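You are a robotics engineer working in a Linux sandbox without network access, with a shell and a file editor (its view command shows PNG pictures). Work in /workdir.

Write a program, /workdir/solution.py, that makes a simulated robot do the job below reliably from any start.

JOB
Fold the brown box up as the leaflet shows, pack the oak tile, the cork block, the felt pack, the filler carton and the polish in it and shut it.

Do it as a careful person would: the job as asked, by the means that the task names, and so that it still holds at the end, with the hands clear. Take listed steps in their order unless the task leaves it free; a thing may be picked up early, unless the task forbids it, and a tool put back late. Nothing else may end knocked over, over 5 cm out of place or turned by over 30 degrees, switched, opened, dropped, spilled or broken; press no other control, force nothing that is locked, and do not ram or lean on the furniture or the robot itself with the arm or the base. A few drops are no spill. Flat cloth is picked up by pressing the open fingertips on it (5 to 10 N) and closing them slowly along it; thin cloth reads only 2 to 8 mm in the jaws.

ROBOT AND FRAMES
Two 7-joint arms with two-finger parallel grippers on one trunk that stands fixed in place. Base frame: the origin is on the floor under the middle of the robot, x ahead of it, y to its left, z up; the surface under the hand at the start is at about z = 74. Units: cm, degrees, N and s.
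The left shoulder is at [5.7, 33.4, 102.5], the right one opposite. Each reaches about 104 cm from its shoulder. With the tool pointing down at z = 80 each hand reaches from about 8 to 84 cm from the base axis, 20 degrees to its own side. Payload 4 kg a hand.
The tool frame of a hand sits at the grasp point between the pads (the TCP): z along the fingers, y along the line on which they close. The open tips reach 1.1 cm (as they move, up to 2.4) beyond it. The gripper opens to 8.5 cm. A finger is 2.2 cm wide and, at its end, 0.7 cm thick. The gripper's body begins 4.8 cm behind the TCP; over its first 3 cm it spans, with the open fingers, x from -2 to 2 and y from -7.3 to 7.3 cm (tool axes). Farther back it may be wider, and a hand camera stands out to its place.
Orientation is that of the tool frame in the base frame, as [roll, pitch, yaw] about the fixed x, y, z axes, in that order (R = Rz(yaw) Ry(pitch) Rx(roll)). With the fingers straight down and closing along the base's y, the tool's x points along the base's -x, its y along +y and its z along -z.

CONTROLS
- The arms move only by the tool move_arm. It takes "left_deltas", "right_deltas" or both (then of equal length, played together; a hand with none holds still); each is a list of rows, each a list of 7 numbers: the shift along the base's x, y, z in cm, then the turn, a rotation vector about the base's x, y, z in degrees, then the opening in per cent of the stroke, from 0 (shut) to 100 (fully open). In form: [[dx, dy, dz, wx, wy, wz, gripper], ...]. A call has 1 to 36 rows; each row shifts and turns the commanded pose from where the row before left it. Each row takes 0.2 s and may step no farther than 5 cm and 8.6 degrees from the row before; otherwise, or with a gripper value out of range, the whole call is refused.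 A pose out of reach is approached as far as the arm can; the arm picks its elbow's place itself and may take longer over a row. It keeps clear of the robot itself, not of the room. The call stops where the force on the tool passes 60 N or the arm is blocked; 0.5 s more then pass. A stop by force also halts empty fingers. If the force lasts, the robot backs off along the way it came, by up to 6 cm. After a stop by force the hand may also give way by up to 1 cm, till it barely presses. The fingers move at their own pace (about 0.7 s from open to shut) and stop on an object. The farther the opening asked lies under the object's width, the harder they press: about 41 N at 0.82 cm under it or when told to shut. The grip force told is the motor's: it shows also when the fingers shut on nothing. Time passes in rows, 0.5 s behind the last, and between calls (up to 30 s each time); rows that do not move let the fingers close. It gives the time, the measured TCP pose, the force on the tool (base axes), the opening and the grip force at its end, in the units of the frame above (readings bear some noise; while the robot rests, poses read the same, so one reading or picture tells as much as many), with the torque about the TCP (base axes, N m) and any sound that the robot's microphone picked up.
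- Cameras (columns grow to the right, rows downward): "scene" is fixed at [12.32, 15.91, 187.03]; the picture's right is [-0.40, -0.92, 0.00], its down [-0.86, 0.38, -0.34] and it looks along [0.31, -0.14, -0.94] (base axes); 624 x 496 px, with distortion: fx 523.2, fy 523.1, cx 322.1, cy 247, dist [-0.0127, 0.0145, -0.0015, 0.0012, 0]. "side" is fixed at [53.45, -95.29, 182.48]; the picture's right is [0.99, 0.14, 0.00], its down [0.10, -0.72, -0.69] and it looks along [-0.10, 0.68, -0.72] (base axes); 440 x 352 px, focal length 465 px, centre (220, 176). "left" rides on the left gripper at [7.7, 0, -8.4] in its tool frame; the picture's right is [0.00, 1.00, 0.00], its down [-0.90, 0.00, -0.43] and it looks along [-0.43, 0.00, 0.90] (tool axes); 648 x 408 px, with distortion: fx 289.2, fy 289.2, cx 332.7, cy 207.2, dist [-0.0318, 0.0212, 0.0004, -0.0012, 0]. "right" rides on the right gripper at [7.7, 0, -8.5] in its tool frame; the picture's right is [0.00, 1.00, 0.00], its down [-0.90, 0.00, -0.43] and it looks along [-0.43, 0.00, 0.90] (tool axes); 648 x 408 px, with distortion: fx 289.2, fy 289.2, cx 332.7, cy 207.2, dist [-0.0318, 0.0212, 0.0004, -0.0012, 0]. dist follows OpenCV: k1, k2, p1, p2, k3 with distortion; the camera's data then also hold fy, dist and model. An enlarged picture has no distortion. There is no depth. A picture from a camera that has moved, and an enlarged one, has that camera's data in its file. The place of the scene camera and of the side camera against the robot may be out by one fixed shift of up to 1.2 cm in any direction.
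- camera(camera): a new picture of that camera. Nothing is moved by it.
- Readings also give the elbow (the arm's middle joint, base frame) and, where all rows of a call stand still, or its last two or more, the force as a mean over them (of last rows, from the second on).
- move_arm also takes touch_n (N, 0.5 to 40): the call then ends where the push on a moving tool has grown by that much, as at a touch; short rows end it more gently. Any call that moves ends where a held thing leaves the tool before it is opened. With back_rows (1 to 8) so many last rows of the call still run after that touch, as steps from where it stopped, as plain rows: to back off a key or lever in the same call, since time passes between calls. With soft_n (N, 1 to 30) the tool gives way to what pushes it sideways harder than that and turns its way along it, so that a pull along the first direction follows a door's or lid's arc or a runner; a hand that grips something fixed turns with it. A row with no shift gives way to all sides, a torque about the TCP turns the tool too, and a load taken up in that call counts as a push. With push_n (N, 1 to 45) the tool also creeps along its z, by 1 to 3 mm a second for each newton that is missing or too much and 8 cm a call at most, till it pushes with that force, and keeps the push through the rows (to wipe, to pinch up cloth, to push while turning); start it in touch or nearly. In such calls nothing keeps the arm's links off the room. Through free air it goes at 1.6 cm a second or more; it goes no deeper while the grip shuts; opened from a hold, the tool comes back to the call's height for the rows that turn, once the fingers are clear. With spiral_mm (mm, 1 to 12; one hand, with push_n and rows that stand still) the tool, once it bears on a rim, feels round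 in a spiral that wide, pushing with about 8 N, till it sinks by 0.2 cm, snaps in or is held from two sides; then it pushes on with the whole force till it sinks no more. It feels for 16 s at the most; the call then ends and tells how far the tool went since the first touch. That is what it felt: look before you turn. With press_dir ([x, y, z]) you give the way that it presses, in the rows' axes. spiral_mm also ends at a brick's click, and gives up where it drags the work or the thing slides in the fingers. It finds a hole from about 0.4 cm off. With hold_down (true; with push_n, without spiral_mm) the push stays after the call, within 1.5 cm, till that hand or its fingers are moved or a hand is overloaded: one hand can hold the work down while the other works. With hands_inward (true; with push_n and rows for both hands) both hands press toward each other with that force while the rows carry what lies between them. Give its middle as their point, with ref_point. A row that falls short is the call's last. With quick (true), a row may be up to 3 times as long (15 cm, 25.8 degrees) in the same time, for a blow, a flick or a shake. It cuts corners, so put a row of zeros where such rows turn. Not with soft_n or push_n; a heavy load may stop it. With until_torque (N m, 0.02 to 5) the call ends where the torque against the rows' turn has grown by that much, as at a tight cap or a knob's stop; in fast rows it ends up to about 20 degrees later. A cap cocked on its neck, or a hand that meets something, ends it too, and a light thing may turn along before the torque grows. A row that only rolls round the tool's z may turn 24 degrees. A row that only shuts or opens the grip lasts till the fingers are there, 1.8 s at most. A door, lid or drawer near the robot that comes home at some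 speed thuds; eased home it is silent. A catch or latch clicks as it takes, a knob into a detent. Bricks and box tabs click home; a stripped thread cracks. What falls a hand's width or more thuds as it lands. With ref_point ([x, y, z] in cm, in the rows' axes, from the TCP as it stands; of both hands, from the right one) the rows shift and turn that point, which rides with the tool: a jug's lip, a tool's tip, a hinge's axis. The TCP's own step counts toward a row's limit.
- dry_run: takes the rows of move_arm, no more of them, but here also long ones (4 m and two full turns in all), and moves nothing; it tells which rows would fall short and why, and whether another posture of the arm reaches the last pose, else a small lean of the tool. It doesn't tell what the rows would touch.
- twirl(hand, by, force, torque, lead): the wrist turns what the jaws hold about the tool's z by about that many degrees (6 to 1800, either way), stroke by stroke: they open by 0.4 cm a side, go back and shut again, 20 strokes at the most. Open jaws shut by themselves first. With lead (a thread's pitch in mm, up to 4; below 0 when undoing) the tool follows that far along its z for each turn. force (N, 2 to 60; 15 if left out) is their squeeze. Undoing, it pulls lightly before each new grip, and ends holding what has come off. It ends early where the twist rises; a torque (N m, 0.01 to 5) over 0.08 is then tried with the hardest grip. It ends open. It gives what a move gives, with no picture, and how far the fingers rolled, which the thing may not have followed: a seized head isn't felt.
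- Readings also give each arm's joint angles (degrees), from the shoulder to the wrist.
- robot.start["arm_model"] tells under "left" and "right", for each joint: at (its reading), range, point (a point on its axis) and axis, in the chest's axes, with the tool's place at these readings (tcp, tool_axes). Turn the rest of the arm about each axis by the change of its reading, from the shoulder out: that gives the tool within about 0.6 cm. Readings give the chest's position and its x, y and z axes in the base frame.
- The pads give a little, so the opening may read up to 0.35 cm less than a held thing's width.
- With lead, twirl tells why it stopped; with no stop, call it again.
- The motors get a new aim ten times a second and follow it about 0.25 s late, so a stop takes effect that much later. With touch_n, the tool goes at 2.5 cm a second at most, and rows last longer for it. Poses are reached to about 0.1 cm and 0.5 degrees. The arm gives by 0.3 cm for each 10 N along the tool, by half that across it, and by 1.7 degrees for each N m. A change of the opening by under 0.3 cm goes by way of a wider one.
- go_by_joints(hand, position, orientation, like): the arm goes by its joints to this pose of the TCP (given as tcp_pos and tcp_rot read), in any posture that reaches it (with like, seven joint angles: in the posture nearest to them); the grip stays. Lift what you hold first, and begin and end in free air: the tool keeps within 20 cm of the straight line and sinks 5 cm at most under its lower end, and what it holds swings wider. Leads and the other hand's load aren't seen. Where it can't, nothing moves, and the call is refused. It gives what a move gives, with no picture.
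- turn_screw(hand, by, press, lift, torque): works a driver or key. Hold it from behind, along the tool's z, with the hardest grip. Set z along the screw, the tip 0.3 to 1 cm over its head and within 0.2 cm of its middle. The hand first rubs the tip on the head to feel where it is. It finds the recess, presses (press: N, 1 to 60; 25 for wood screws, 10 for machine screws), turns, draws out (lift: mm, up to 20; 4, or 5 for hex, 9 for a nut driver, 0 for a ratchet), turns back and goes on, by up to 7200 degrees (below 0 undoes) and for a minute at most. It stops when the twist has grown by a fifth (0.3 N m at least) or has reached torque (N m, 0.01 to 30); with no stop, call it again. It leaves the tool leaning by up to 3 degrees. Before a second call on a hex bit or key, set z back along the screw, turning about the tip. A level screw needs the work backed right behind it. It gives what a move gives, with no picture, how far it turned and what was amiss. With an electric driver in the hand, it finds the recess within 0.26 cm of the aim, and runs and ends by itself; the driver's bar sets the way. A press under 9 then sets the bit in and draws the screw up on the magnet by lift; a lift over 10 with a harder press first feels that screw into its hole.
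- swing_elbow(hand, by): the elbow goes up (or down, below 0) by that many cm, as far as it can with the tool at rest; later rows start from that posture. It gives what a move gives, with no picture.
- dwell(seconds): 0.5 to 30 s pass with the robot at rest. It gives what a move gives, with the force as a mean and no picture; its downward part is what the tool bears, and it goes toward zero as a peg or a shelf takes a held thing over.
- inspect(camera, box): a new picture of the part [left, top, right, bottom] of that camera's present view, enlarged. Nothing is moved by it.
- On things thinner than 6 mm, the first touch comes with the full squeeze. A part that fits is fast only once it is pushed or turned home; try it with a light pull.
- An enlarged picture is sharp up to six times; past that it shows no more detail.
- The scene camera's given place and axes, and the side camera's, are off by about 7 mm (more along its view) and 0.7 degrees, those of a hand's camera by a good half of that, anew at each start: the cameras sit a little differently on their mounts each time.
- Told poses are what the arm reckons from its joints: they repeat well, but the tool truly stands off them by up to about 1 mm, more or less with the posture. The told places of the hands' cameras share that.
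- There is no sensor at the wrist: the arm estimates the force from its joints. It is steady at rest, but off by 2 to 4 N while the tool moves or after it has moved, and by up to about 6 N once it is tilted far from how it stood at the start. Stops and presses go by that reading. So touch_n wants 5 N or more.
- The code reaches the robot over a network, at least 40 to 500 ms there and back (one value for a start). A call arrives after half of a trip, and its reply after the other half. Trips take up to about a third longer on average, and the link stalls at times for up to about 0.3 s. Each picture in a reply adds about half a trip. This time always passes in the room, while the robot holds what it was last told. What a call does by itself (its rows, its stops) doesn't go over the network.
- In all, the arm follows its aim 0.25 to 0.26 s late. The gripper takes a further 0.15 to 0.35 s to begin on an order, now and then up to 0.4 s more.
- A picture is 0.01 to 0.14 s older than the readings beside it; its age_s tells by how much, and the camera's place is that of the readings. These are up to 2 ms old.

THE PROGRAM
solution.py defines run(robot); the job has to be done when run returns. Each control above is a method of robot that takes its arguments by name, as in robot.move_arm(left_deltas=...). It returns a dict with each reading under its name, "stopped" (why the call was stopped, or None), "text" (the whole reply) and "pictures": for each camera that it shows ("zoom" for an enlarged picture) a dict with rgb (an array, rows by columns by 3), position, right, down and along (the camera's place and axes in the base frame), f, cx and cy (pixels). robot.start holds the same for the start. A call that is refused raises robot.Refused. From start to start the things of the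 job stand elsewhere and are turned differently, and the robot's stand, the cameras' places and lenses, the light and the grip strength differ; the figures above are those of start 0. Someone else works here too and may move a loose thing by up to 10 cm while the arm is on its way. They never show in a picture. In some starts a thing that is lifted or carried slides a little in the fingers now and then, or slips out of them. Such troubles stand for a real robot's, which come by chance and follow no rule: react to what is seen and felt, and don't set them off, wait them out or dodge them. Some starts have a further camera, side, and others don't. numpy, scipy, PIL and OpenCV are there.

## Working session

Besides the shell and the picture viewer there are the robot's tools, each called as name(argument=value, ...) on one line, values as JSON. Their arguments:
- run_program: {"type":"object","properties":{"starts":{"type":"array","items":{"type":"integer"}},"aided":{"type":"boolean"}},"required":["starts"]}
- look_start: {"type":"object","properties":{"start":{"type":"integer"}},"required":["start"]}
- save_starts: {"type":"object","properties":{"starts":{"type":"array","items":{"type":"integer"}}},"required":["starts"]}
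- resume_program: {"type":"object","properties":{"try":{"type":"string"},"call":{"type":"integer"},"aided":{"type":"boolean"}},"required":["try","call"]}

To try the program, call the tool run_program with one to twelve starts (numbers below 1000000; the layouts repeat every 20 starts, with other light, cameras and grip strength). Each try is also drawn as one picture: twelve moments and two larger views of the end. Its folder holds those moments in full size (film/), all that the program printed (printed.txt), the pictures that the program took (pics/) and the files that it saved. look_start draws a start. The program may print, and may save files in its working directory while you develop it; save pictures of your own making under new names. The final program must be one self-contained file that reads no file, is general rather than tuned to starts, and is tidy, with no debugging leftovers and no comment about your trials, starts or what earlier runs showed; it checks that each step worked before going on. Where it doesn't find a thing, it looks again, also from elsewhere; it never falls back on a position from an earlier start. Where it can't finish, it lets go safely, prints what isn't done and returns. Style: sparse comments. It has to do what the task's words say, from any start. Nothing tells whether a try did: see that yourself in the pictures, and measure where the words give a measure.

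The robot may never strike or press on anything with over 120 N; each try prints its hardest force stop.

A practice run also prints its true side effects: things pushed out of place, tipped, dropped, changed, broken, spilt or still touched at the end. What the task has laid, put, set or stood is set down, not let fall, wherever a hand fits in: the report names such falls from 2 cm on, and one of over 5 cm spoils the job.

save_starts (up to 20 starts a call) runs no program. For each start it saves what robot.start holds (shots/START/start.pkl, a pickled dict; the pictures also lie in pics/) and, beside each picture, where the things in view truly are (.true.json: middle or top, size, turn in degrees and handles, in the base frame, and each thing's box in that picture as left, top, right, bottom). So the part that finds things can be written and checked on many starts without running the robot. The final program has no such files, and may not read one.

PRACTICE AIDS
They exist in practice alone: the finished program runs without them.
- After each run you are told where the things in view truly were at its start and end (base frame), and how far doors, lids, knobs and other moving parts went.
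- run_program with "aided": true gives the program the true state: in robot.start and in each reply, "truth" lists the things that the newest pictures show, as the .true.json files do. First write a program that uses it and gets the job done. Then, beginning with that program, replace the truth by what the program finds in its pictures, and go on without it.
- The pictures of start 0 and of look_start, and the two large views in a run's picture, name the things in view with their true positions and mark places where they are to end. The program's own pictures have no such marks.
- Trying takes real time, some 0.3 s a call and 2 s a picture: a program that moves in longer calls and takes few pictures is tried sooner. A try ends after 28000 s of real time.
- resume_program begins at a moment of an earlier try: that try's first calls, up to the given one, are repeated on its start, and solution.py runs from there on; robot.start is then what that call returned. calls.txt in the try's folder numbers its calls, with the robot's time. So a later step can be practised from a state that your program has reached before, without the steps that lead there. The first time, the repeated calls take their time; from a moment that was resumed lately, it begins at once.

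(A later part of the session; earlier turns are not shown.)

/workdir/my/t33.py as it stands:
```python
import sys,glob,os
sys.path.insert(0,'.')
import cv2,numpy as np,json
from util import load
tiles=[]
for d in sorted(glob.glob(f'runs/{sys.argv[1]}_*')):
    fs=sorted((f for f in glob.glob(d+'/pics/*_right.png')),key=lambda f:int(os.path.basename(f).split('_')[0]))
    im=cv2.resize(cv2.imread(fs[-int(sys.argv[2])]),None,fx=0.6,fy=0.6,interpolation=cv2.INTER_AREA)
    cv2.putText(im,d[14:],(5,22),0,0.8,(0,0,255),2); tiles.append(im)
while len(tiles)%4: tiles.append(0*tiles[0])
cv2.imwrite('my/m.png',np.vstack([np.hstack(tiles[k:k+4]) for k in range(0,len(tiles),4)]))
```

View /workdir/my/m.png

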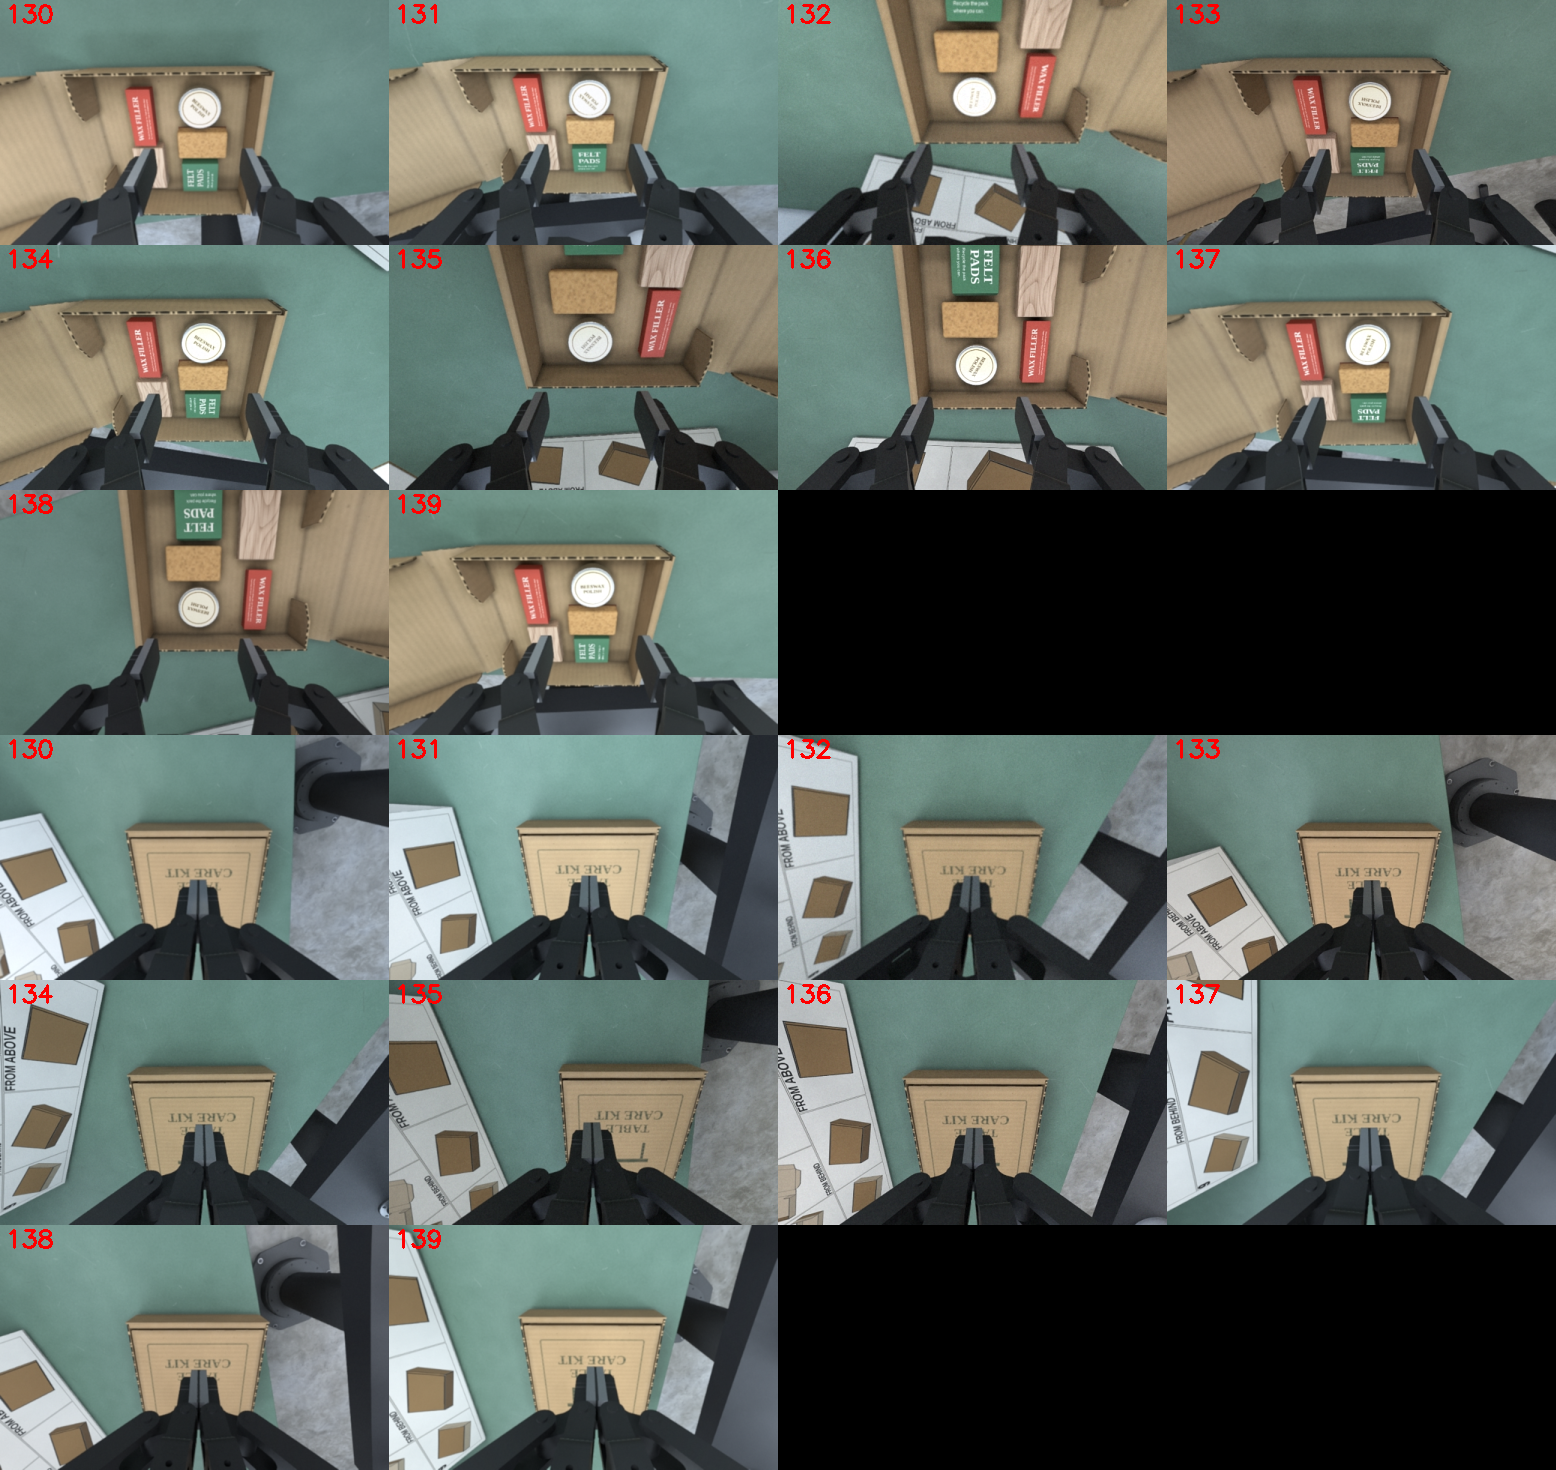

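run_program(starts=[120,121,122,123,124,125,126,127,128,129])

```text
start 120: the program ran to its end; ended at 820 s after 389 calls; force stops 0; side effects: none; picture: runs/084_start120/film.png
truly, at the start (base frame, cm): brown box middle [49.1, 3.0, 74.1], turned -19.0 degrees; oak tile middle [72.7, 48.7, 74.9], turned 90.0 degrees; brown box inside top [49.2, 3.2, 74.3], turned -19.0 degrees; cork block middle [42.5, 42.2, 74.9], turned 64.0 degrees; felt pack middle [41.7, -38.6, 74.9], turned -134.0 degrees; filler carton middle [40.6, -24.7, 74.8], turned -48.0 degrees; polish middle [30.2, -24.5, 74.9], turned 159.0 degrees; brown box back wall middle [53.4, 15.4, 74.1], turned to -0.0 degrees (shut 90.0, open 0.0); brown box left back ear middle [41.4, 19.4, 74.1], turned to 0.0 degrees (shut 90.0, open 0.0); brown box lid middle [57.4, 27.4, 74.1], turned to 0.0 degrees (shut 90.0, open 0.0); brown box inner wall middle [43.1, -14.6, 74.1], turned to 0.0 degrees (shut 90.0, open 0.0); brown box right front ear middle [56.8, -13.6, 74.1], turned to -0.0 degrees (shut 90.0, open 0.0); brown box wall top middle [44.0, -12.1, 74.1], turned to 0.0 degrees (shut 90.0, open 0.0); brown box left lid wing middle [46.5, 31.4, 74.1], turned to 0.0 degrees (shut 90.0, open 0.0); brown box front wall middle [44.9, -9.4, 74.1], turned to -0.0 degrees (shut 90.0, open 0.0); brown box right back ear middle [65.3, 11.3, 74.1], turned to 0.0 degrees (shut 90.0, open 0.0)
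truly, at the end (base frame, cm): brown box inside top [48.9, 3.1, 74.3], turned -19.0 degrees; brown box wall top middle [45.5, -6.8, 79.0], turned to 92.8 degrees (shut 90.0, open 0.0); brown box lid flap middle [45.8, -6.0, 76.8], turned to 86.5 degrees (shut 90.0, open 0.0); brown box inner wall middle [45.6, -6.5, 76.6], turned to 86.4 degrees (shut 90.0, open 0.0); brown box front wall middle [45.4, -7.1, 76.6], turned to 89.4 degrees (shut 90.0, open 0.0); brown box lid middle [49.1, 3.7, 78.9], turned to 93.2 degrees (shut 90.0, open 0.0); brown box right lid wing middle [58.0, 0.3, 77.0], turned to 94.1 degrees (shut 90.0, open 0.0); brown box right side middle [58.4, -0.3, 76.6], turned to 90.3 degrees (shut 90.0, open 0.0); brown box back wall middle [52.3, 13.2, 76.6], turned to 87.5 degrees (shut 90.0, open 0.0); brown box left lid wing middle [39.8, 6.5, 77.0], turned to 91.6 degrees (shut 90.0, open 0.0); brown box left side middle [39.2, 6.2, 76.6], turned to 90.4 degrees (shut 90.0, open 0.0); leaflet middle [79.0, -4.9, 87.3], turned -102.0 degrees
truly, parts that move: brown box back wall turns from 90 (shut) to 0 (open) degrees: -0 at the start, -0.2 to 90.6 on the way, 87.5 at the end; brown box left back ear turns from 90 (shut) to 0 (open) degrees: 0 at the start, -74.8 to 164.1 on the way, 89.5 at the end; brown box lid turns from 90 (shut) to 0 (open) degrees: 0 at the start, -1.6 to 93.2 on the way, 93.2 at the end; brown box inner wall turns from 90 (shut) to 0 (open) degrees: 0 at the start, -0.7 to 109 on the way, 86.4 at the end; brown box right front ear turns from 90 (shut) to 0 (open) degrees: -0 at the start, -76.8 to 163.5 on the way, 89.6 at the end; brown box wall top turns from 90 (shut) to 0 (open) degrees: 0 at the start, 0 to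 98.3 on the way, 92.8 at the end; brown box left lid wing turns from 90 (shut) to 0 (open) degrees: 0 at the start, 0 to 155.2 on the way, 91.6 at the end; brown box front wall turns from 90 (shut) to 0 (open) degrees: -0 at the start, -0 to 90.8 on the way, 89.4 at the end
The box is folded, packed and shut.

start 121: the program ran to its end; ended at 771 s after 397 calls; force stops 0; side effects: none; picture: runs/084_start121/film.png
truly, at the start (base frame, cm): brown box middle [55.3, -22.0, 74.1], turned -7.0 degrees; oak tile middle [73.5, 34.9, 74.9], turned 96.0 degrees; brown box inside top [55.4, -21.8, 74.3], turned -7.0 degrees; cork block middle [58.6, 29.9, 74.9], turned -173.0 degrees; felt pack middle [56.9, -53.2, 74.9], turned -126.0 degrees; filler carton middle [65.6, -56.8, 74.8], turned 85.0 degrees; polish middle [44.9, -49.2, 74.9], turned -78.0 degrees; brown box inner wall middle [53.1, -40.5, 74.1], turned to 0.0 degrees (shut 90.0, open 0.0); brown box wall top middle [53.5, -37.8, 74.1], turned to 0.0 degrees (shut 90.0, open 0.0); brown box front wall middle [53.8, -35.0, 74.1], turned to -0.0 degrees (shut 90.0, open 0.0); brown box left front ear middle [41.3, -33.7, 74.1], turned to -0.0 degrees (shut 90.0, open 0.0); brown box right front ear middle [66.3, -36.6, 74.1], turned to -0.0 degrees (shut 90.0, open 0.0); brown box lid middle [58.4, 3.6, 74.1], turned to 0.0 degrees (shut 90.0, open 0.0); brown box left side middle [42.8, -20.5, 74.1], turned to 0.0 degrees (shut 90.0, open 0.0); brown box left lid wing middle [46.8, 5.3, 74.1], turned to 0.0 degrees (shut 90.0, open 0.0); brown box back wall middle [56.9, -8.9, 74.1], turned to -0.0 degrees (shut 90.0, open 0.0)
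truly, at the end (base frame, cm): brown box inside top [54.7, -21.8, 74.3], turned -8.0 degrees; brown box wall top middle [53.2, -32.2, 79.0], turned to 94.0 degrees (shut 90.0, open 0.0); brown box lid flap middle [53.3, -31.4, 76.7], turned to 86.3 degrees (shut 90.0, open 0.0); brown box front wall middle [53.1, -32.5, 76.6], turned to 89.4 degrees (shut 90.0, open 0.0); brown box inner wall middle [53.2, -31.8, 76.6], turned to 85.2 degrees (shut 90.0, open 0.0); brown box lid middle [54.8, -21.3, 78.9], turned to 93.4 degrees (shut 90.0, open 0.0); brown box back wall middle [56.2, -11.3, 76.6], turned to 87.5 degrees (shut 90.0, open 0.0); brown box right lid wing middle [64.2, -23.0, 77.0], turned to 94.3 degrees (shut 90.0, open 0.0); brown box left lid wing middle [45.2, -20.2, 77.0], turned to 92.6 degrees (shut 90.0, open 0.0); brown box left side middle [44.7, -20.5, 76.6], turned to 90.5 degrees (shut 90.0, open 0.0); brown box right side middle [64.7, -23.4, 76.6], turned to 90.2 degrees (shut 90.0, open 0.0); leaflet middle [89.4, -21.2, 87.3], turned -96.0 degrees
truly, parts that move: brown box inner wall turns from 90 (shut) to 0 (open) degrees: 0 at the start, -1.6 to 109.1 on the way, 85.2 at the end; brown box wall top turns from 90 (shut) to 0 (open) degrees: 0 at the start, 0 to 98.4 on the way, 94 at the end; brown box front wall turns from 90 (shut) to 0 (open) degrees: -0 at the start, -0 to 90.8 on the way, 89.4 at the end; brown box left front ear turns from 90 (shut) to 0 (open) degrees: -0 at the start, -75.6 to 165.8 on the way, 89.6 at the end; brown box right front ear turns from 90 (shut) to 0 (open) degrees: -0 at the start, -76.8 to 161.9 on the way, 89.6 at the end; brown box lid turns from 90 (shut) to 0 (open) degrees: 0 at the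 start, -1.6 to 93.4 on the way, 93.4 at the end; brown box left side turns from 90 (shut) to 0 (open) degrees: 0 at the start, 0 to 160 on the way, 90.5 at the end; brown box left lid wing turns from 90 (shut) to 0 (open) degrees: 0 at the start, 0 to 157.1 on the way, 92.6 at the end
Could not raise the front wall: its edge has not come up
The box is folded, packed and shut.

start 122: the program ran to its end; ended at 729 s after 403 calls; force stops 0; side effects: none; picture: runs/084_start122/film.png
truly, at the start (base frame, cm): brown box middle [47.1, -24.2, 74.1], turned -13.0 degrees; oak tile middle [43.1, 25.6, 74.9], turned 97.0 degrees; brown box inside top [47.2, -24.0, 74.3], turned -13.0 degrees; cork block middle [51.6, 34.6, 74.9], turned -77.0 degrees; felt pack middle [44.2, -56.7, 74.9], turned -112.0 degrees; filler carton middle [55.6, -54.4, 74.8], turned -169.0 degrees; polish middle [31.0, -56.1, 74.9], turned 108.0 degrees; brown box left lid wing middle [41.6, 3.8, 74.1], turned to 0.0 degrees (shut 90.0, open 0.0); brown box left back ear middle [37.8, -8.6, 74.1], turned to 0.0 degrees (shut 90.0, open 0.0); brown box inner wall middle [43.0, -42.4, 74.1], turned to 0.0 degrees (shut 90.0, open 0.0); brown box lid middle [52.9, 0.9, 74.1], turned to 0.0 degrees (shut 90.0, open 0.0); brown box wall top middle [43.6, -39.7, 74.1], turned to 0.0 degrees (shut 90.0, open 0.0); brown box right front ear middle [56.5, -39.9, 74.1], turned to -0.0 degrees (shut 90.0, open 0.0); brown box back wall middle [50.1, -11.4, 74.1], turned to -0.0 degrees (shut 90.0, open 0.0); brown box front wall middle [44.2, -37.0, 74.1], turned to -0.0 degrees (shut 90.0, open 0.0); brown box lid flap middle [55.6, 12.8, 74.1], turned to 0.0 degrees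 (shut 90.0, open 0.0)
truly, at the end (base frame, cm): brown box middle [46.7, -24.2, 74.1], turned -14.0 degrees; brown box inside top [46.8, -24.1, 74.3], turned -14.0 degrees; brown box wall top middle [44.2, -34.3, 79.0], turned to 93.9 degrees (shut 90.0, open 0.0); brown box front wall middle [44.1, -34.6, 76.6], turned to 89.4 degrees (shut 90.0, open 0.0); brown box lid flap middle [44.4, -33.5, 76.6], turned to 86.0 degrees (shut 90.0, open 0.0); brown box inner wall middle [44.3, -33.9, 76.6], turned to 85.2 degrees (shut 90.0, open 0.0); brown box lid middle [46.9, -23.6, 78.8], turned to 93.7 degrees (shut 90.0, open 0.0); brown box back wall middle [49.4, -13.8, 76.6], turned to 87.5 degrees (shut 90.0, open 0.0); brown box right lid wing middle [56.1, -26.2, 76.9], turned to 94.3 degrees (shut 90.0, open 0.0); brown box left lid wing middle [37.5, -21.5, 76.9], turned to 92.0 degrees (shut 90.0, open 0.0); brown box right side middle [56.5, -26.7, 76.6], turned to 90.2 degrees (shut 90.0, open 0.0); brown box left side middle [36.9, -21.8, 76.6], turned to 90.0 degrees (shut 90.0, open 0.0); leaflet middle [79.4, -28.6, 87.3], turned -102.0 degrees
truly, parts that move: brown box left lid wing turns from 90 (shut) to 0 (open) degrees: 0 at the start, 0 to 156 on the way, 92 at the end; brown box left back ear turns from 90 (shut) to 0 (open) degrees: 0 at the start, -75.8 to 164 on the way, 89.4 at the end; brown box inner wall turns from 90 (shut) to 0 (open) degrees: 0 at the start, -0.7 to 109.5 on the way, 85.2 at the end; brown box lid turns from 90 (shut) to 0 (open) degrees: 0 at the start, -1.6 to 93.7 on the way, 93.7 at the end; brown box wall top turns from 90 (shut) to 0 (open) degrees: 0 at the start, 0 to 98.1 on the way, 93.9 at the end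; brown box right front ear turns from 90 (shut) to 0 (open) degrees: -0 at the start, -77.4 to 163.1 on the way, 89.6 at the end; brown box back wall turns from 90 (shut) to 0 (open) degrees: -0 at the start, -0.2 to 90.6 on the way, 87.5 at the end; brown box front wall turns from 90 (shut) to 0 (open) degrees: -0 at the start, -0 to 90.8 on the way, 89.4 at the end
Could not pack the cork block: it has slipped from the fingers
The box is folded, packed and shut.

start 123: the program ran to its end; ended at 715 s after 391 calls; force stops 0; side effects: none; picture: runs/084_start123/film.png
truly, at the start (base frame, cm): brown box middle [47.6, -5.8, 74.1], turned -17.0 degrees; oak tile middle [75.3, 39.3, 74.9], turned 30.0 degrees; brown box inside top [47.7, -5.6, 74.3], turned -17.0 degrees; cork block middle [42.2, 40.5, 74.9], turned 159.0 degrees; felt pack middle [36.0, -44.4, 74.9], turned 15.0 degrees; filler carton middle [54.7, -41.6, 74.8], turned -138.0 degrees; polish middle [34.1, -32.1, 74.9], turned -92.0 degrees; brown box right front ear middle [55.7, -22.2, 74.1], turned to -0.0 degrees (shut 90.0, open 0.0); brown box inner wall middle [42.0, -23.6, 74.1], turned to 0.0 degrees (shut 90.0, open 0.0); brown box wall top middle [42.9, -20.9, 74.1], turned to 0.0 degrees (shut 90.0, open 0.0); brown box front wall middle [43.7, -18.3, 74.1], turned to -0.0 degrees (shut 90.0, open 0.0); brown box back wall middle [51.6, 6.8, 74.1], turned to -0.0 degrees (shut 90.0, open 0.0); brown box lid middle [55.3, 18.8, 74.1], turned to 0.0 degrees (shut 90.0, open 0.0); brown box right side middle [59.7, -9.5, 74.1], turned to 0.0 degrees (shut 90.0, open 0.0); brown box right back ear middle [63.6, 2.9, 74.1], turned to 0.0 degrees (shut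 90.0, open 0.0); brown box left back ear middle [39.5, 10.5, 74.1], turned to 0.0 degrees (shut 90.0, open 0.0)
truly, at the end (base frame, cm): brown box inside top [47.3, -6.5, 74.3], turned -18.0 degrees; brown box wall top middle [44.1, -16.5, 79.1], turned to 88.9 degrees (shut 90.0, open 0.0); brown box lid flap middle [44.3, -15.8, 76.9], turned to 86.6 degrees (shut 90.0, open 0.0); brown box inner wall middle [44.2, -16.2, 76.7], turned to 90.2 degrees (shut 90.0, open 0.0); brown box front wall middle [44.0, -16.9, 76.6], turned to 89.4 degrees (shut 90.0, open 0.0); brown box lid middle [47.4, -6.0, 79.0], turned to 93.0 degrees (shut 90.0, open 0.0); brown box back wall middle [50.5, 3.6, 76.6], turned to 87.5 degrees (shut 90.0, open 0.0); brown box left lid wing middle [38.2, -3.4, 77.0], turned to 91.4 degrees (shut 90.0, open 0.0); brown box right lid wing middle [56.5, -9.2, 77.0], turned to 93.4 degrees (shut 90.0, open 0.0); brown box left side middle [37.6, -3.6, 76.6], turned to 91.1 degrees (shut 90.0, open 0.0); brown box right side middle [56.9, -9.8, 76.6], turned to 90.5 degrees (shut 90.0, open 0.0); leaflet middle [79.2, -10.9, 87.3], turned -103.0 degrees
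truly, parts that move: brown box right front ear turns from 90 (shut) to 0 (open) degrees: -0 at the start, -77 to 164.6 on the way, 89.6 at the end; brown box inner wall turns from 90 (shut) to 0 (open) degrees: 0 at the start, -1.5 to 110.1 on the way, 90.2 at the end; brown box wall top turns from 90 (shut) to 0 (open) degrees: 0 at the start, 0 to 98.6 on the way, 88.9 at the end; brown box front wall turns from 90 (shut) to 0 (open) degrees: -0 at the start, -0 to 90.8 on the way, 89.4 at the end; brown box back wall turns from 90 (shut) to 0 (open) degrees: -0 at the start, -0.2 to 90.6 on the way, 87.5 at the end; brown box lid turns from 90 (shut) to 0 (open) degrees: 0 at the start, -1.6 to 93 on the way, 93 at the end; brown box right side turns from 90 (shut) to 0 (open) degrees: 0 at the start, 0 to 160.4 on the way, 90.5 at the end; brown box right back ear turns from 90 (shut) to 0 (open) degrees: 0 at the start, -77 to 162.6 on the way, 89.5 at the end
The box is folded, packed and shut.

start 124: the program ran to its end; ended at 891 s after 384 calls; force stops 0; side effects: none; picture: runs/084_start124/film.png
truly, at the start (base frame, cm): brown box middle [55.8, -6.0, 74.1], turned -26.0 degrees; oak tile middle [43.6, 18.3, 74.9], turned 84.0 degrees; brown box inside top [55.9, -5.9, 74.3], turned -26.0 degrees; cork block middle [53.4, 37.4, 74.9], turned 115.0 degrees; felt pack middle [45.6, -49.2, 74.9], turned -32.0 degrees; filler carton middle [54.7, -48.2, 74.8], turned -94.0 degrees; polish middle [43.9, -38.6, 74.9], turned 126.0 degrees; brown box left side middle [44.5, -0.5, 74.1], turned to 0.0 degrees (shut 90.0, open 0.0); brown box left back ear middle [50.2, 11.2, 74.1], turned to 0.0 degrees (shut 90.0, open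 0.0); brown box back wall middle [61.6, 5.8, 74.1], turned to -0.0 degrees (shut 90.0, open 0.0); brown box left front ear middle [38.7, -12.4, 74.1], turned to -0.0 degrees (shut 90.0, open 0.0); brown box left lid wing middle [56.8, 22.5, 74.1], turned to 0.0 degrees (shut 90.0, open 0.0); brown box front wall middle [50.1, -17.8, 74.1], turned to -0.0 degrees (shut 90.0, open 0.0); brown box lid middle [67.1, 17.1, 74.1], turned to 0.0 degrees (shut 90.0, open 0.0); brown box wall top middle [48.8, -20.3, 74.1], turned to 0.0 degrees (shut 90.0, open 0.0); brown box right front ear middle [61.3, -23.5, 74.1], turned to -0.0 degrees (shut 90.0, open 0.0)
truly, at the end (base frame, cm): brown box inside top [55.7, -6.1, 74.3], turned -25.0 degrees; brown box wall top middle [51.2, -15.6, 79.0], turned to 92.6 degrees (shut 90.0, open 0.0); brown box lid flap middle [51.6, -14.8, 76.8], turned to 86.4 degrees (shut 90.0, open 0.0); brown box inner wall middle [51.4, -15.2, 76.6], turned to 86.5 degrees (shut 90.0, open 0.0); brown box front wall middle [51.1, -15.9, 76.6], turned to 89.4 degrees (shut 90.0, open 0.0); brown box lid middle [56.0, -5.6, 78.9], turned to 93.3 degrees (shut 90.0, open 0.0); brown box back wall middle [60.3, 3.5, 76.6], turned to 87.5 degrees (shut 90.0, open 0.0); brown box left lid wing middle [47.1, -1.7, 77.0], turned to 92.0 degrees (shut 90.0, open 0.0); brown box right lid wing middle [64.5, -10.0, 77.0], turned to 93.5 degrees (shut 90.0, open 0.0); brown box left side middle [46.5, -1.9, 76.6], turned to 90.4 degrees (shut 90.0, open 0.0); brown box right side middle [64.8, -10.6, 76.6], turned to 90.3 degrees (shut 90.0, open 0.0); leaflet middle [84.4, -16.2, 87.3], turned -96.0 degrees
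truly, parts that move: brown box left side turns from 90 (shut) to 0 (open) degrees: 0 at the start, 0 to 159.4 on the way, 90.4 at the end; brown box left back ear turns from 90 (shut) to 0 (open) degrees: 0 at the start, -73.6 to 165.7 on the way, 89.5 at the end; brown box back wall turns from 90 (shut) to 0 (open) degrees: -0 at the start, -0.2 to 90.6 on the way, 87.5 at the end; brown box left front ear turns from 90 (shut) to 0 (open) degrees: -0 at the start, -73.6 to 165.3 on the way, 89.6 at the end; brown box left lid wing turns from 90 (shut) to 0 (open) degrees: 0 at the start, 0 to 156 on the way, 92 at the end; brown box front wall turns from 90 (shut) to 0 (open) degrees: -0 at the start, -0 to 90.8 on the way, 89.4 at the end; brown box lid turns from 90 (shut) to 0 (open) degrees: 0 at the start, -1.6 to 93.3 on the way, 93.3 at the end; brown box wall top turns from 90 (shut) to 0 (open) degrees: 0 at the start, 0 to 98.1 on the way, 92.6 at the end
The box is folded, packed and shut.

start 125: the program ran to its end; ended at 785 s after 404 calls; force stops 0; side effects: none; picture: runs/084_start125/film.png
truly, at the start (base frame, cm): brown box middle [40.1, -16.7, 74.1], turned -19.0 degrees; oak tile middle [71.5, 20.8, 74.9], turned 163.0 degrees; brown box inside top [40.2, -16.5, 74.3], turned -19.0 degrees; cork block middle [42.8, 38.4, 74.9], turned 48.0 degrees; felt pack middle [43.6, -49.9, 74.9], turned 147.0 degrees; filler carton middle [53.1, -53.1, 74.8], turned 173.0 degrees; polish middle [27.5, -43.5, 74.9], turned -50.0 degrees; brown box lid middle [48.4, 7.7, 74.1], turned to 0.0 degrees (shut 90.0, open 0.0); brown box back wall middle [44.4, -4.3, 74.1], turned to -0.0 degrees (shut 90.0, open 0.0);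 brown box left lid wing middle [37.5, 11.7, 74.1], turned to 0.0 degrees (shut 90.0, open 0.0); brown box right lid wing middle [59.5, 4.2, 74.1], turned to 0.0 degrees (shut 90.0, open 0.0); brown box left back ear middle [32.4, -0.3, 74.1], turned to 0.0 degrees (shut 90.0, open 0.0); brown box right back ear middle [56.3, -8.4, 74.1], turned to 0.0 degrees (shut 90.0, open 0.0); brown box lid flap middle [52.3, 19.2, 74.1], turned to 0.0 degrees (shut 90.0, open 0.0); brown box right front ear middle [47.8, -33.3, 74.1], turned to -0.0 degrees (shut 90.0, open 0.0); brown box inner wall middle [34.1, -34.4, 74.1], turned to 0.0 degrees (shut 90.0, open 0.0)
truly, at the end (base frame, cm): brown box inside top [39.9, -16.7, 74.3], turned -19.0 degrees; brown box wall top middle [36.5, -26.6, 79.0], turned to 94.0 degrees (shut 90.0, open 0.0); brown box lid flap middle [36.7, -25.9, 76.7], turned to 86.3 degrees (shut 90.0, open 0.0); brown box front wall middle [36.4, -27.0, 76.6], turned to 89.5 degrees (shut 90.0, open 0.0); brown box inner wall middle [36.6, -26.3, 76.6], turned to 85.1 degrees (shut 90.0, open 0.0); brown box lid middle [40.1, -16.2, 78.9], turned to 93.4 degrees (shut 90.0, open 0.0); brown box right lid wing middle [49.0, -19.6, 76.9], turned to 93.9 degrees (shut 90.0, open 0.0); brown box right side middle [49.4, -20.2, 76.6], turned to 91.4 degrees (shut 90.0, open 0.0); brown box back wall middle [43.4, -6.7, 76.6], turned to 87.5 degrees (shut 90.0, open 0.0); brown box left lid wing middle [30.9, -13.3, 76.9], turned to 92.9 degrees (shut 90.0, open 0.0); brown box left side middle [30.3, -13.6, 76.6], turned to 91.5 degrees (shut 90.0, open 0.0); leaflet middle [74.4, -22.2, 87.3], turned -98.0 degrees
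truly, parts that move: brown box lid turns from 90 (shut) to 0 (open) degrees: 0 at the start, -1.6 to 93.4 on the way, 93.4 at the end; brown box back wall turns from 90 (shut) to 0 (open) degrees: -0 at the start, -0.2 to 90.6 on the way, 87.5 at the end; brown box left lid wing turns from 90 (shut) to 0 (open) degrees: 0 at the start, 0 to 157.7 on the way, 92.9 at the end; brown box right lid wing turns from 90 (shut) to 0 (open) degrees: 0 at the start, 0 to 159.5 on the way, 93.9 at the end; brown box left back ear turns from 90 (shut) to 0 (open) degrees: 0 at the start, -76.2 to 163.6 on the way, 89.5 at the end; brown box right back ear turns from 90 (shut) to 0 (open) degrees: 0 at the start, -75.8 to 163.4 on the way, 89.5 at the end; brown box lid flap turns from 90 (shut) to 0 (open) degrees: 0 at the start, 0 to 108.8 on the way, 86.3 at the end; brown box right front ear turns from 90 (shut) to 0 (open) degrees: -0 at the start, -75.9 to 165 on the way, 89.6 at the end
Could not raise the front wall: the front wall is bent by only 35 degrees
The box is folded, packed and shut.

start 126: the program ran to its end; ended at 759 s after 403 calls; force stops 0; side effects: none; picture: runs/084_start126/film.png
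truly, at the start (base frame, cm): brown box middle [56.0, 3.6, 74.1], turned -7.0 degrees; oak tile middle [70.5, 50.8, 74.9], turned 162.0 degrees; brown box inside top [56.0, 3.8, 74.3], turned -7.0 degrees; cork block middle [50.4, 53.1, 74.9], turned 1.0 degrees; felt pack middle [41.2, -23.9, 74.9], turned -175.0 degrees; filler carton middle [61.7, -33.3, 74.8], turned -79.0 degrees; polish middle [43.1, -35.5, 74.9], turned -130.0 degrees; brown box left back ear middle [45.2, 18.2, 74.1], turned to 0.0 degrees (shut 90.0, open 0.0); brown box back wall middle [57.7, 16.7, 74.1], turned to -0.0 degrees (shut 90.0, open 0.0); brown box left lid wing middle [47.8, 31.0, 74.1], turned to 0.0 degrees (shut 90.0, open 0.0); brown box lid middle [59.3, 29.2, 74.1], turned to 0.0 degrees (shut 90.0, open 0.0); brown box left side middle [43.5, 5.2, 74.1], turned to 0.0 degrees (shut 90.0, open 0.0); brown box right back ear middle [70.2, 15.0, 74.1], turned to 0.0 degrees (shut 90.0, open 0.0); brown box right lid wing middle [70.9, 28.0, 74.1], turned to 0.0 degrees (shut 90.0, open 0.0); brown box left front ear middle [41.8, -7.9, 74.1], turned to -0.0 degrees (shut 90.0, open 0.0); brown box inner wall middle [53.7, -14.9, 74.1], turned to 0.0 degrees (shut 90.0, open 0.0)
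truly, at the end (base frame, cm): brown box wall top middle [54.4, -7.0, 79.0], turned to 94.0 degrees (shut 90.0, open 0.0); brown box lid flap middle [54.6, -6.1, 76.7], turned to 86.3 degrees (shut 90.0, open 0.0); brown box front wall middle [54.4, -7.3, 76.6], turned to 89.4 degrees (shut 90.0, open 0.0); brown box inner wall middle [54.5, -6.6, 76.6], turned to 85.1 degrees (shut 90.0, open 0.0); brown box lid middle [56.0, 4.0, 78.9], turned to 93.3 degrees (shut 90.0, open 0.0); brown box back wall middle [57.4, 13.9, 76.6], turned to 87.5 degrees (shut 90.0, open 0.0); brown box left lid wing middle [46.4, 5.0, 77.0], turned to 90.8 degrees (shut 90.0, open 0.0); brown box right lid wing middle [65.4, 2.3, 77.0], turned to 93.5 degrees (shut 90.0, open 0.0); brown box left side middle [45.9, 4.7, 76.6], turned to 90.4 degrees (shut 90.0, open 0.0); brown box right side middle [65.9, 1.9, 76.6], turned to 90.2 degrees (shut 90.0, open 0.0); leaflet middle [84.4, -1.2, 87.3], turned -96.0 degrees
truly, parts that move: brown box left back ear turns from 90 (shut) to 0 (open) degrees: 0 at the start, -75 to 163 on the way, 89.5 at the end; brown box back wall turns from 90 (shut) to 0 (open) degrees: -0 at the start, -0.2 to 90.6 on the way, 87.5 at the end; brown box left lid wing turns from 90 (shut) to 0 (open) degrees: 0 at the start, 0 to 154.4 on the way, 90.8 at the end; brown box lid turns from 90 (shut) to 0 (open) degrees: 0 at the start, -1.7 to 93.3 on the way, 93.3 at the end; brown box left side turns from 90 (shut) to 0 (open) degrees: 0 at the start, 0 to 159.8 on the way, 90.4 at the end; brown box right back ear turns from 90 (shut) to 0 (open) degrees: 0 at the start, -76.8 to 163 on the way, 89.4 at the end; brown box right lid wing turns from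 90 (shut) to 0 (open) degrees: 0 at the start, 0 to 159.2 on the way, 93.5 at the end; brown box left front ear turns from 90 (shut) to 0 (open) degrees: -0 at the start, -75 to 165.9 on the way, 89.6 at the end
Could not pack the oak tile: it is not squarely and alone between the fingers
The box is folded, packed and shut.

start 127: the program ran to its end; ended at 762 s after 414 calls; force stops 0; side effects: none; picture: runs/084_start127/film.png
truly, at the start (base frame, cm): brown box middle [42.2, 1.1, 74.1], turned 11.0 degrees; oak tile middle [40.7, 58.7, 74.9], turned -40.0 degrees; brown box inside top [42.1, 1.3, 74.3], turned 11.0 degrees; cork block middle [36.5, 48.5, 74.9], turned -25.0 degrees; felt pack middle [36.1, -34.7, 74.9], turned 145.0 degrees; filler carton middle [50.4, -32.4, 74.8], turned 16.0 degrees; polish middle [26.5, -22.9, 74.9], turned 68.0 degrees; brown box right front ear middle [57.1, -9.4, 74.1], turned to -0.0 degrees (shut 90.0, open 0.0); brown box wall top middle [45.3, -14.5, 74.1], turned to -0.0 degrees (shut 90.0, open 0.0); brown box front wall middle [44.7, -11.8, 74.1], turned to -0.0 degrees (shut 90.0, open 0.0); brown box inner wall middle [45.8, -17.2, 74.1], turned to 0.0 degrees (shut 90.0, open 0.0); leaflet middle [74.3, 0.0, 87.3], turned -95.0 degrees; brown box right side middle [54.5, 3.6, 74.1], turned to 0.0 degrees (shut 90.0, open 0.0); brown box right lid wing middle [48.4, 28.9, 74.1], turned to 0.0 degrees (shut 90.0, open 0.0); brown box lid middle [37.1, 26.3, 74.1], turned to 0.0 degrees (shut 90.0, open 0.0); brown box left front ear middle [32.4, -14.4, 74.1], turned to -0.0 degrees (shut 90.0, open 0.0)
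truly, at the end (base frame, cm): brown box inside top [41.5, 1.1, 74.3], turned 12.0 degrees; brown box wall top middle [43.6, -9.3, 79.0], turned to 91.7 degrees (shut 90.0, open 0.0); brown box lid flap middle [43.5, -8.4, 76.7], turned to 86.4 degrees (shut 90.0, open 0.0); brown box inner wall middle [43.6, -8.9, 76.6], turned to 87.5 degrees (shut 90.0, open 0.0); brown box front wall middle [43.7, -9.6, 76.6], turned to 89.4 degrees (shut 90.0, open 0.0); brown box lid middle [41.4, 1.6, 78.9], turned to 93.3 degrees (shut 90.0, open 0.0); brown box back wall middle [39.4, 11.4, 76.6], turned to 87.5 degrees (shut 90.0, open 0.0); brown box right lid wing middle [50.9, 3.2, 77.0], turned to 92.9 degrees (shut 90.0, open 0.0); brown box left lid wing middle [32.1, -0.6, 77.0], turned to 93.0 degrees (shut 90.0, open 0.0); brown box right side middle [51.5, 2.9, 76.6], turned to 90.3 degrees (shut 90.0, open 0.0); brown box left side middle [31.6, -1.1, 76.6], turned to 90.4 degrees (shut 90.0, open 0.0); leaflet middle [74.3, 0.0, 87.3], turned -95.0 degrees
truly, parts that move: brown box right front ear turns from 90 (shut) to 0 (open) degrees: -0 at the start, -75.8 to 163.6 on the way, 89.6 at the end; brown box wall top turns from 90 (shut) to 0 (open) degrees: -0 at the start, -0 to 98.3 on the way, 91.7 at the end; brown box front wall turns from 90 (shut) to 0 (open) degrees: -0 at the start, -0 to 90.7 on the way, 89.4 at the end; brown box inner wall turns from 90 (shut) to 0 (open) degrees: 0 at the start, -1.6 to 109.3 on the way, 87.5 at the end; brown box right side turns from 90 (shut) to 0 (open) degrees: 0 at the start, 0 to 160 on the way, 90.3 at the end; brown box right lid wing turns from 90 (shut) to 0 (open) degrees: 0 at the start, 0 to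 157.8 on the way, 92.9 at the end; brown box lid turns from 90 (shut) to 0 (open) degrees: 0 at the start, -1.6 to 93.3 on the way, 93.3 at the end; brown box left front ear turns from 90 (shut) to 0 (open) degrees: -0 at the start, -76 to 164.9 on the way, 89.6 at the end
Could not raise the front wall: its edge has not come up
The box is folded, packed and shut.

start 128: the program ran to its end; ended at 865 s after 396 calls; force stops 0; side effects: none; picture: runs/084_start128/film.png
truly, at the start (base frame, cm): brown box middle [48.7, -6.7, 74.1], turned -21.0 degrees; oak tile middle [40.8, 34.7, 74.9], turned -125.0 degrees; brown box inside top [48.8, -6.5, 74.3], turned -21.0 degrees; cork block middle [61.7, 44.0, 74.9], turned 39.0 degrees; felt pack middle [48.3, -37.4, 74.9], turned 89.0 degrees; filler carton middle [60.5, -35.5, 74.8], turned 6.0 degrees; polish middle [56.9, -48.4, 74.9], turned 11.0 degrees; brown box lid middle [58.1, 17.3, 74.1], turned to 0.0 degrees (shut 90.0, open 0.0); brown box back wall middle [53.5, 5.6, 74.1], turned to -0.0 degrees (shut 90.0, open 0.0); brown box left lid wing middle [47.4, 21.9, 74.1], turned to 0.0 degrees (shut 90.0, open 0.0); brown box left back ear middle [41.8, 10.1, 74.1], turned to 0.0 degrees (shut 90.0, open 0.0); brown box inner wall middle [41.9, -24.0, 74.1], turned to 0.0 degrees (shut 90.0, open 0.0); brown box wall top middle [42.9, -21.5, 74.1], turned to 0.0 degrees (shut 90.0, open 0.0); brown box right lid wing middle [69.1, 13.4, 74.1], turned to 0.0 degrees (shut 90.0, open 0.0); brown box front wall middle [43.9, -18.9, 74.1], turned to -0.0 degrees (shut 90.0, open 0.0); brown box right front ear middle [55.6, -23.6, 74.1], turned to -0.0 degrees (shut 90.0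, open 0.0)
truly, at the end (base frame, cm): brown box inside top [48.8, -6.9, 74.3], turned -21.0 degrees; brown box wall top middle [45.0, -16.7, 79.0], turned to 94.0 degrees (shut 90.0, open 0.0); brown box lid flap middle [45.3, -15.9, 76.7], turned to 86.2 degrees (shut 90.0, open 0.0); brown box front wall middle [44.9, -17.0, 76.6], turned to 89.4 degrees (shut 90.0, open 0.0); brown box inner wall middle [45.2, -16.3, 76.6], turned to 85.2 degrees (shut 90.0, open 0.0); brown box lid middle [49.0, -6.4, 78.9], turned to 93.5 degrees (shut 90.0, open 0.0); brown box back wall middle [52.7, 3.0, 76.6], turned to 87.5 degrees (shut 90.0, open 0.0); brown box right lid wing middle [57.9, -10.1, 76.9], turned to 92.9 degrees (shut 90.0, open 0.0); brown box left lid wing middle [40.0, -3.2, 76.9], turned to 93.9 degrees (shut 90.0, open 0.0); brown box right side middle [58.2, -10.7, 76.6], turned to 90.4 degrees (shut 90.0, open 0.0); brown box left side middle [39.3, -3.4, 76.6], turned to 90.4 degrees (shut 90.0, open 0.0); leaflet middle [79.4, -11.2, 87.3], turned -96.0 degrees
truly, parts that move: brown box lid turns from 90 (shut) to 0 (open) degrees: 0 at the start, -1.7 to 93.5 on the way, 93.5 at the end; brown box back wall turns from 90 (shut) to 0 (open) degrees: -0 at the start, -0.2 to 90.6 on the way, 87.5 at the end; brown box left lid wing turns from 90 (shut) to 0 (open) degrees: 0 at the start, 0 to 159.4 on the way, 93.9 at the end; brown box left back ear turns from 90 (shut) to 0 (open) degrees: 0 at the start, -75.3 to 163 on the way, 89.5 at the end; brown box inner wall turns from 90 (shut) to 0 (open) degrees: 0 at the start, -0.7 to 109.6 on the way, 85.2 at the end; brown box wall top turns from 90 (shut) to 0 (open) degrees: 0 at the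 start, 0 to 98.1 on the way, 94 at the end; brown box right lid wing turns from 90 (shut) to 0 (open) degrees: 0 at the start, 0 to 157.7 on the way, 92.9 at the end; brown box front wall turns from 90 (shut) to 0 (open) degrees: -0 at the start, -0 to 90.8 on the way, 89.4 at the end
The box is folded, packed and shut.

start 129: the program ran to its end; ended at 758 s after 388 calls; force stops 0; side effects: none; picture: runs/084_start129/film.png
truly, at the start (base frame, cm): brown box middle [50.8, -6.3, 74.1], turned -15.0 degrees; oak tile middle [49.2, 44.8, 74.9], turned 105.0 degrees; brown box inside top [50.8, -6.1, 74.3], turned -15.0 degrees; cork block middle [58.2, 55.1, 74.9], turned -29.0 degrees; felt pack middle [67.5, -40.9, 74.9], turned -120.0 degrees; filler carton middle [63.6, -29.2, 74.8], turned -16.0 degrees; polish middle [42.4, -35.0, 74.9], turned 153.0 degrees; brown box wall top middle [46.6, -21.7, 74.1], turned to 0.0 degrees (shut 90.0, open 0.0); brown box front wall middle [47.3, -19.0, 74.1], turned to -0.0 degrees (shut 90.0, open 0.0); brown box inner wall middle [45.9, -24.3, 74.1], turned to 0.0 degrees (shut 90.0, open 0.0); brown box right front ear middle [59.4, -22.4, 74.1], turned to -0.0 degrees (shut 90.0, open 0.0); brown box left lid wing middle [46.4, 21.9, 74.1], turned to 0.0 degrees (shut 90.0, open 0.0); brown box lid middle [57.5, 18.5, 74.1], turned to 0.0 degrees (shut 90.0, open 0.0); brown box left front ear middle [35.1, -15.8, 74.1], turned to -0.0 degrees (shut 90.0, open 0.0); brown box back wall middle [54.2, 6.4, 74.1], turned to -0.0 degrees (shut 90.0, open 0.0); brown box left back ear middle [42.1, 9.6, 74.1], turned to 0.0 degrees (shut 90.0, open 0.0)
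truly, at the end (base frame, cm): brown box wall top middle [47.6, -16.5, 79.0], turned to 92.7 degrees (shut 90.0, open 0.0); brown box lid flap middle [47.9, -15.7, 76.7], turned to 86.2 degrees (shut 90.0, open 0.0); brown box inner wall middle [47.8, -16.1, 76.6], turned to 86.5 degrees (shut 90.0, open 0.0); brown box front wall middle [47.6, -16.8, 76.6], turned to 89.4 degrees (shut 90.0, open 0.0); brown box lid middle [50.6, -5.8, 78.9], turned to 93.5 degrees (shut 90.0, open 0.0); brown box right lid wing middle [59.8, -8.7, 76.9], turned to 93.9 degrees (shut 90.0, open 0.0); brown box right side middle [60.2, -9.3, 76.6], turned to 90.3 degrees (shut 90.0, open 0.0); brown box back wall middle [53.4, 3.8, 76.6], turned to 87.5 degrees (shut 90.0, open 0.0); brown box left lid wing middle [41.3, -3.5, 76.9], turned to 92.8 degrees (shut 90.0, open 0.0); brown box left side middle [40.7, -3.8, 76.6], turned to 90.5 degrees (shut 90.0, open 0.0); leaflet middle [84.9, -3.7, 87.3], turned -98.0 degrees
truly, parts that move: brown box wall top turns from 90 (shut) to 0 (open) degrees: 0 at the start, 0 to 98.4 on the way, 92.7 at the end; brown box front wall turns from 90 (shut) to 0 (open) degrees: -0 at the start, -0 to 90.8 on the way, 89.4 at the end; brown box inner wall turns from 90 (shut) to 0 (open) degrees: 0 at the start, -0.9 to 105.6 on the way, 86.5 at the end; brown box right front ear turns from 90 (shut) to 0 (open) degrees: -0 at the start, -75.8 to 163.2 on the way, 89.6 at the end; brown box left lid wing turns from 90 (shut) to 0 (open) degrees: 0 at the start, 0 to 157.5 on the way, 92.8 at the end; brown box lid turns from 90 (shut) to 0 (open) degrees: 0 at the start, -1.6 to 93.5 on the way, 93.5 at the end; brown box left front ear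 turns from 90 (shut) to 0 (open) degrees: -0 at the start, -75.9 to 165.6 on the way, 89.6 at the end; brown box back wall turns from 90 (shut) to 0 (open) degrees: -0 at the start, -0.2 to 90.6 on the way, 87.5 at the end
The box is folded, packed and shut.
```

```bash
cd /workdir && cmp solution.py my/v083/solution.py && echo same && python3 my/t33.py 084 3 && ls -la my/m.png && wc -l solution.py && grep -nE "open\(|pickle|imread|imwrite|truth|\.save\(" solution.py
```

```text
same
-rw-r--r-- 1 agent agent 1338590 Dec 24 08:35 my/m.png
1483 solution.py
```

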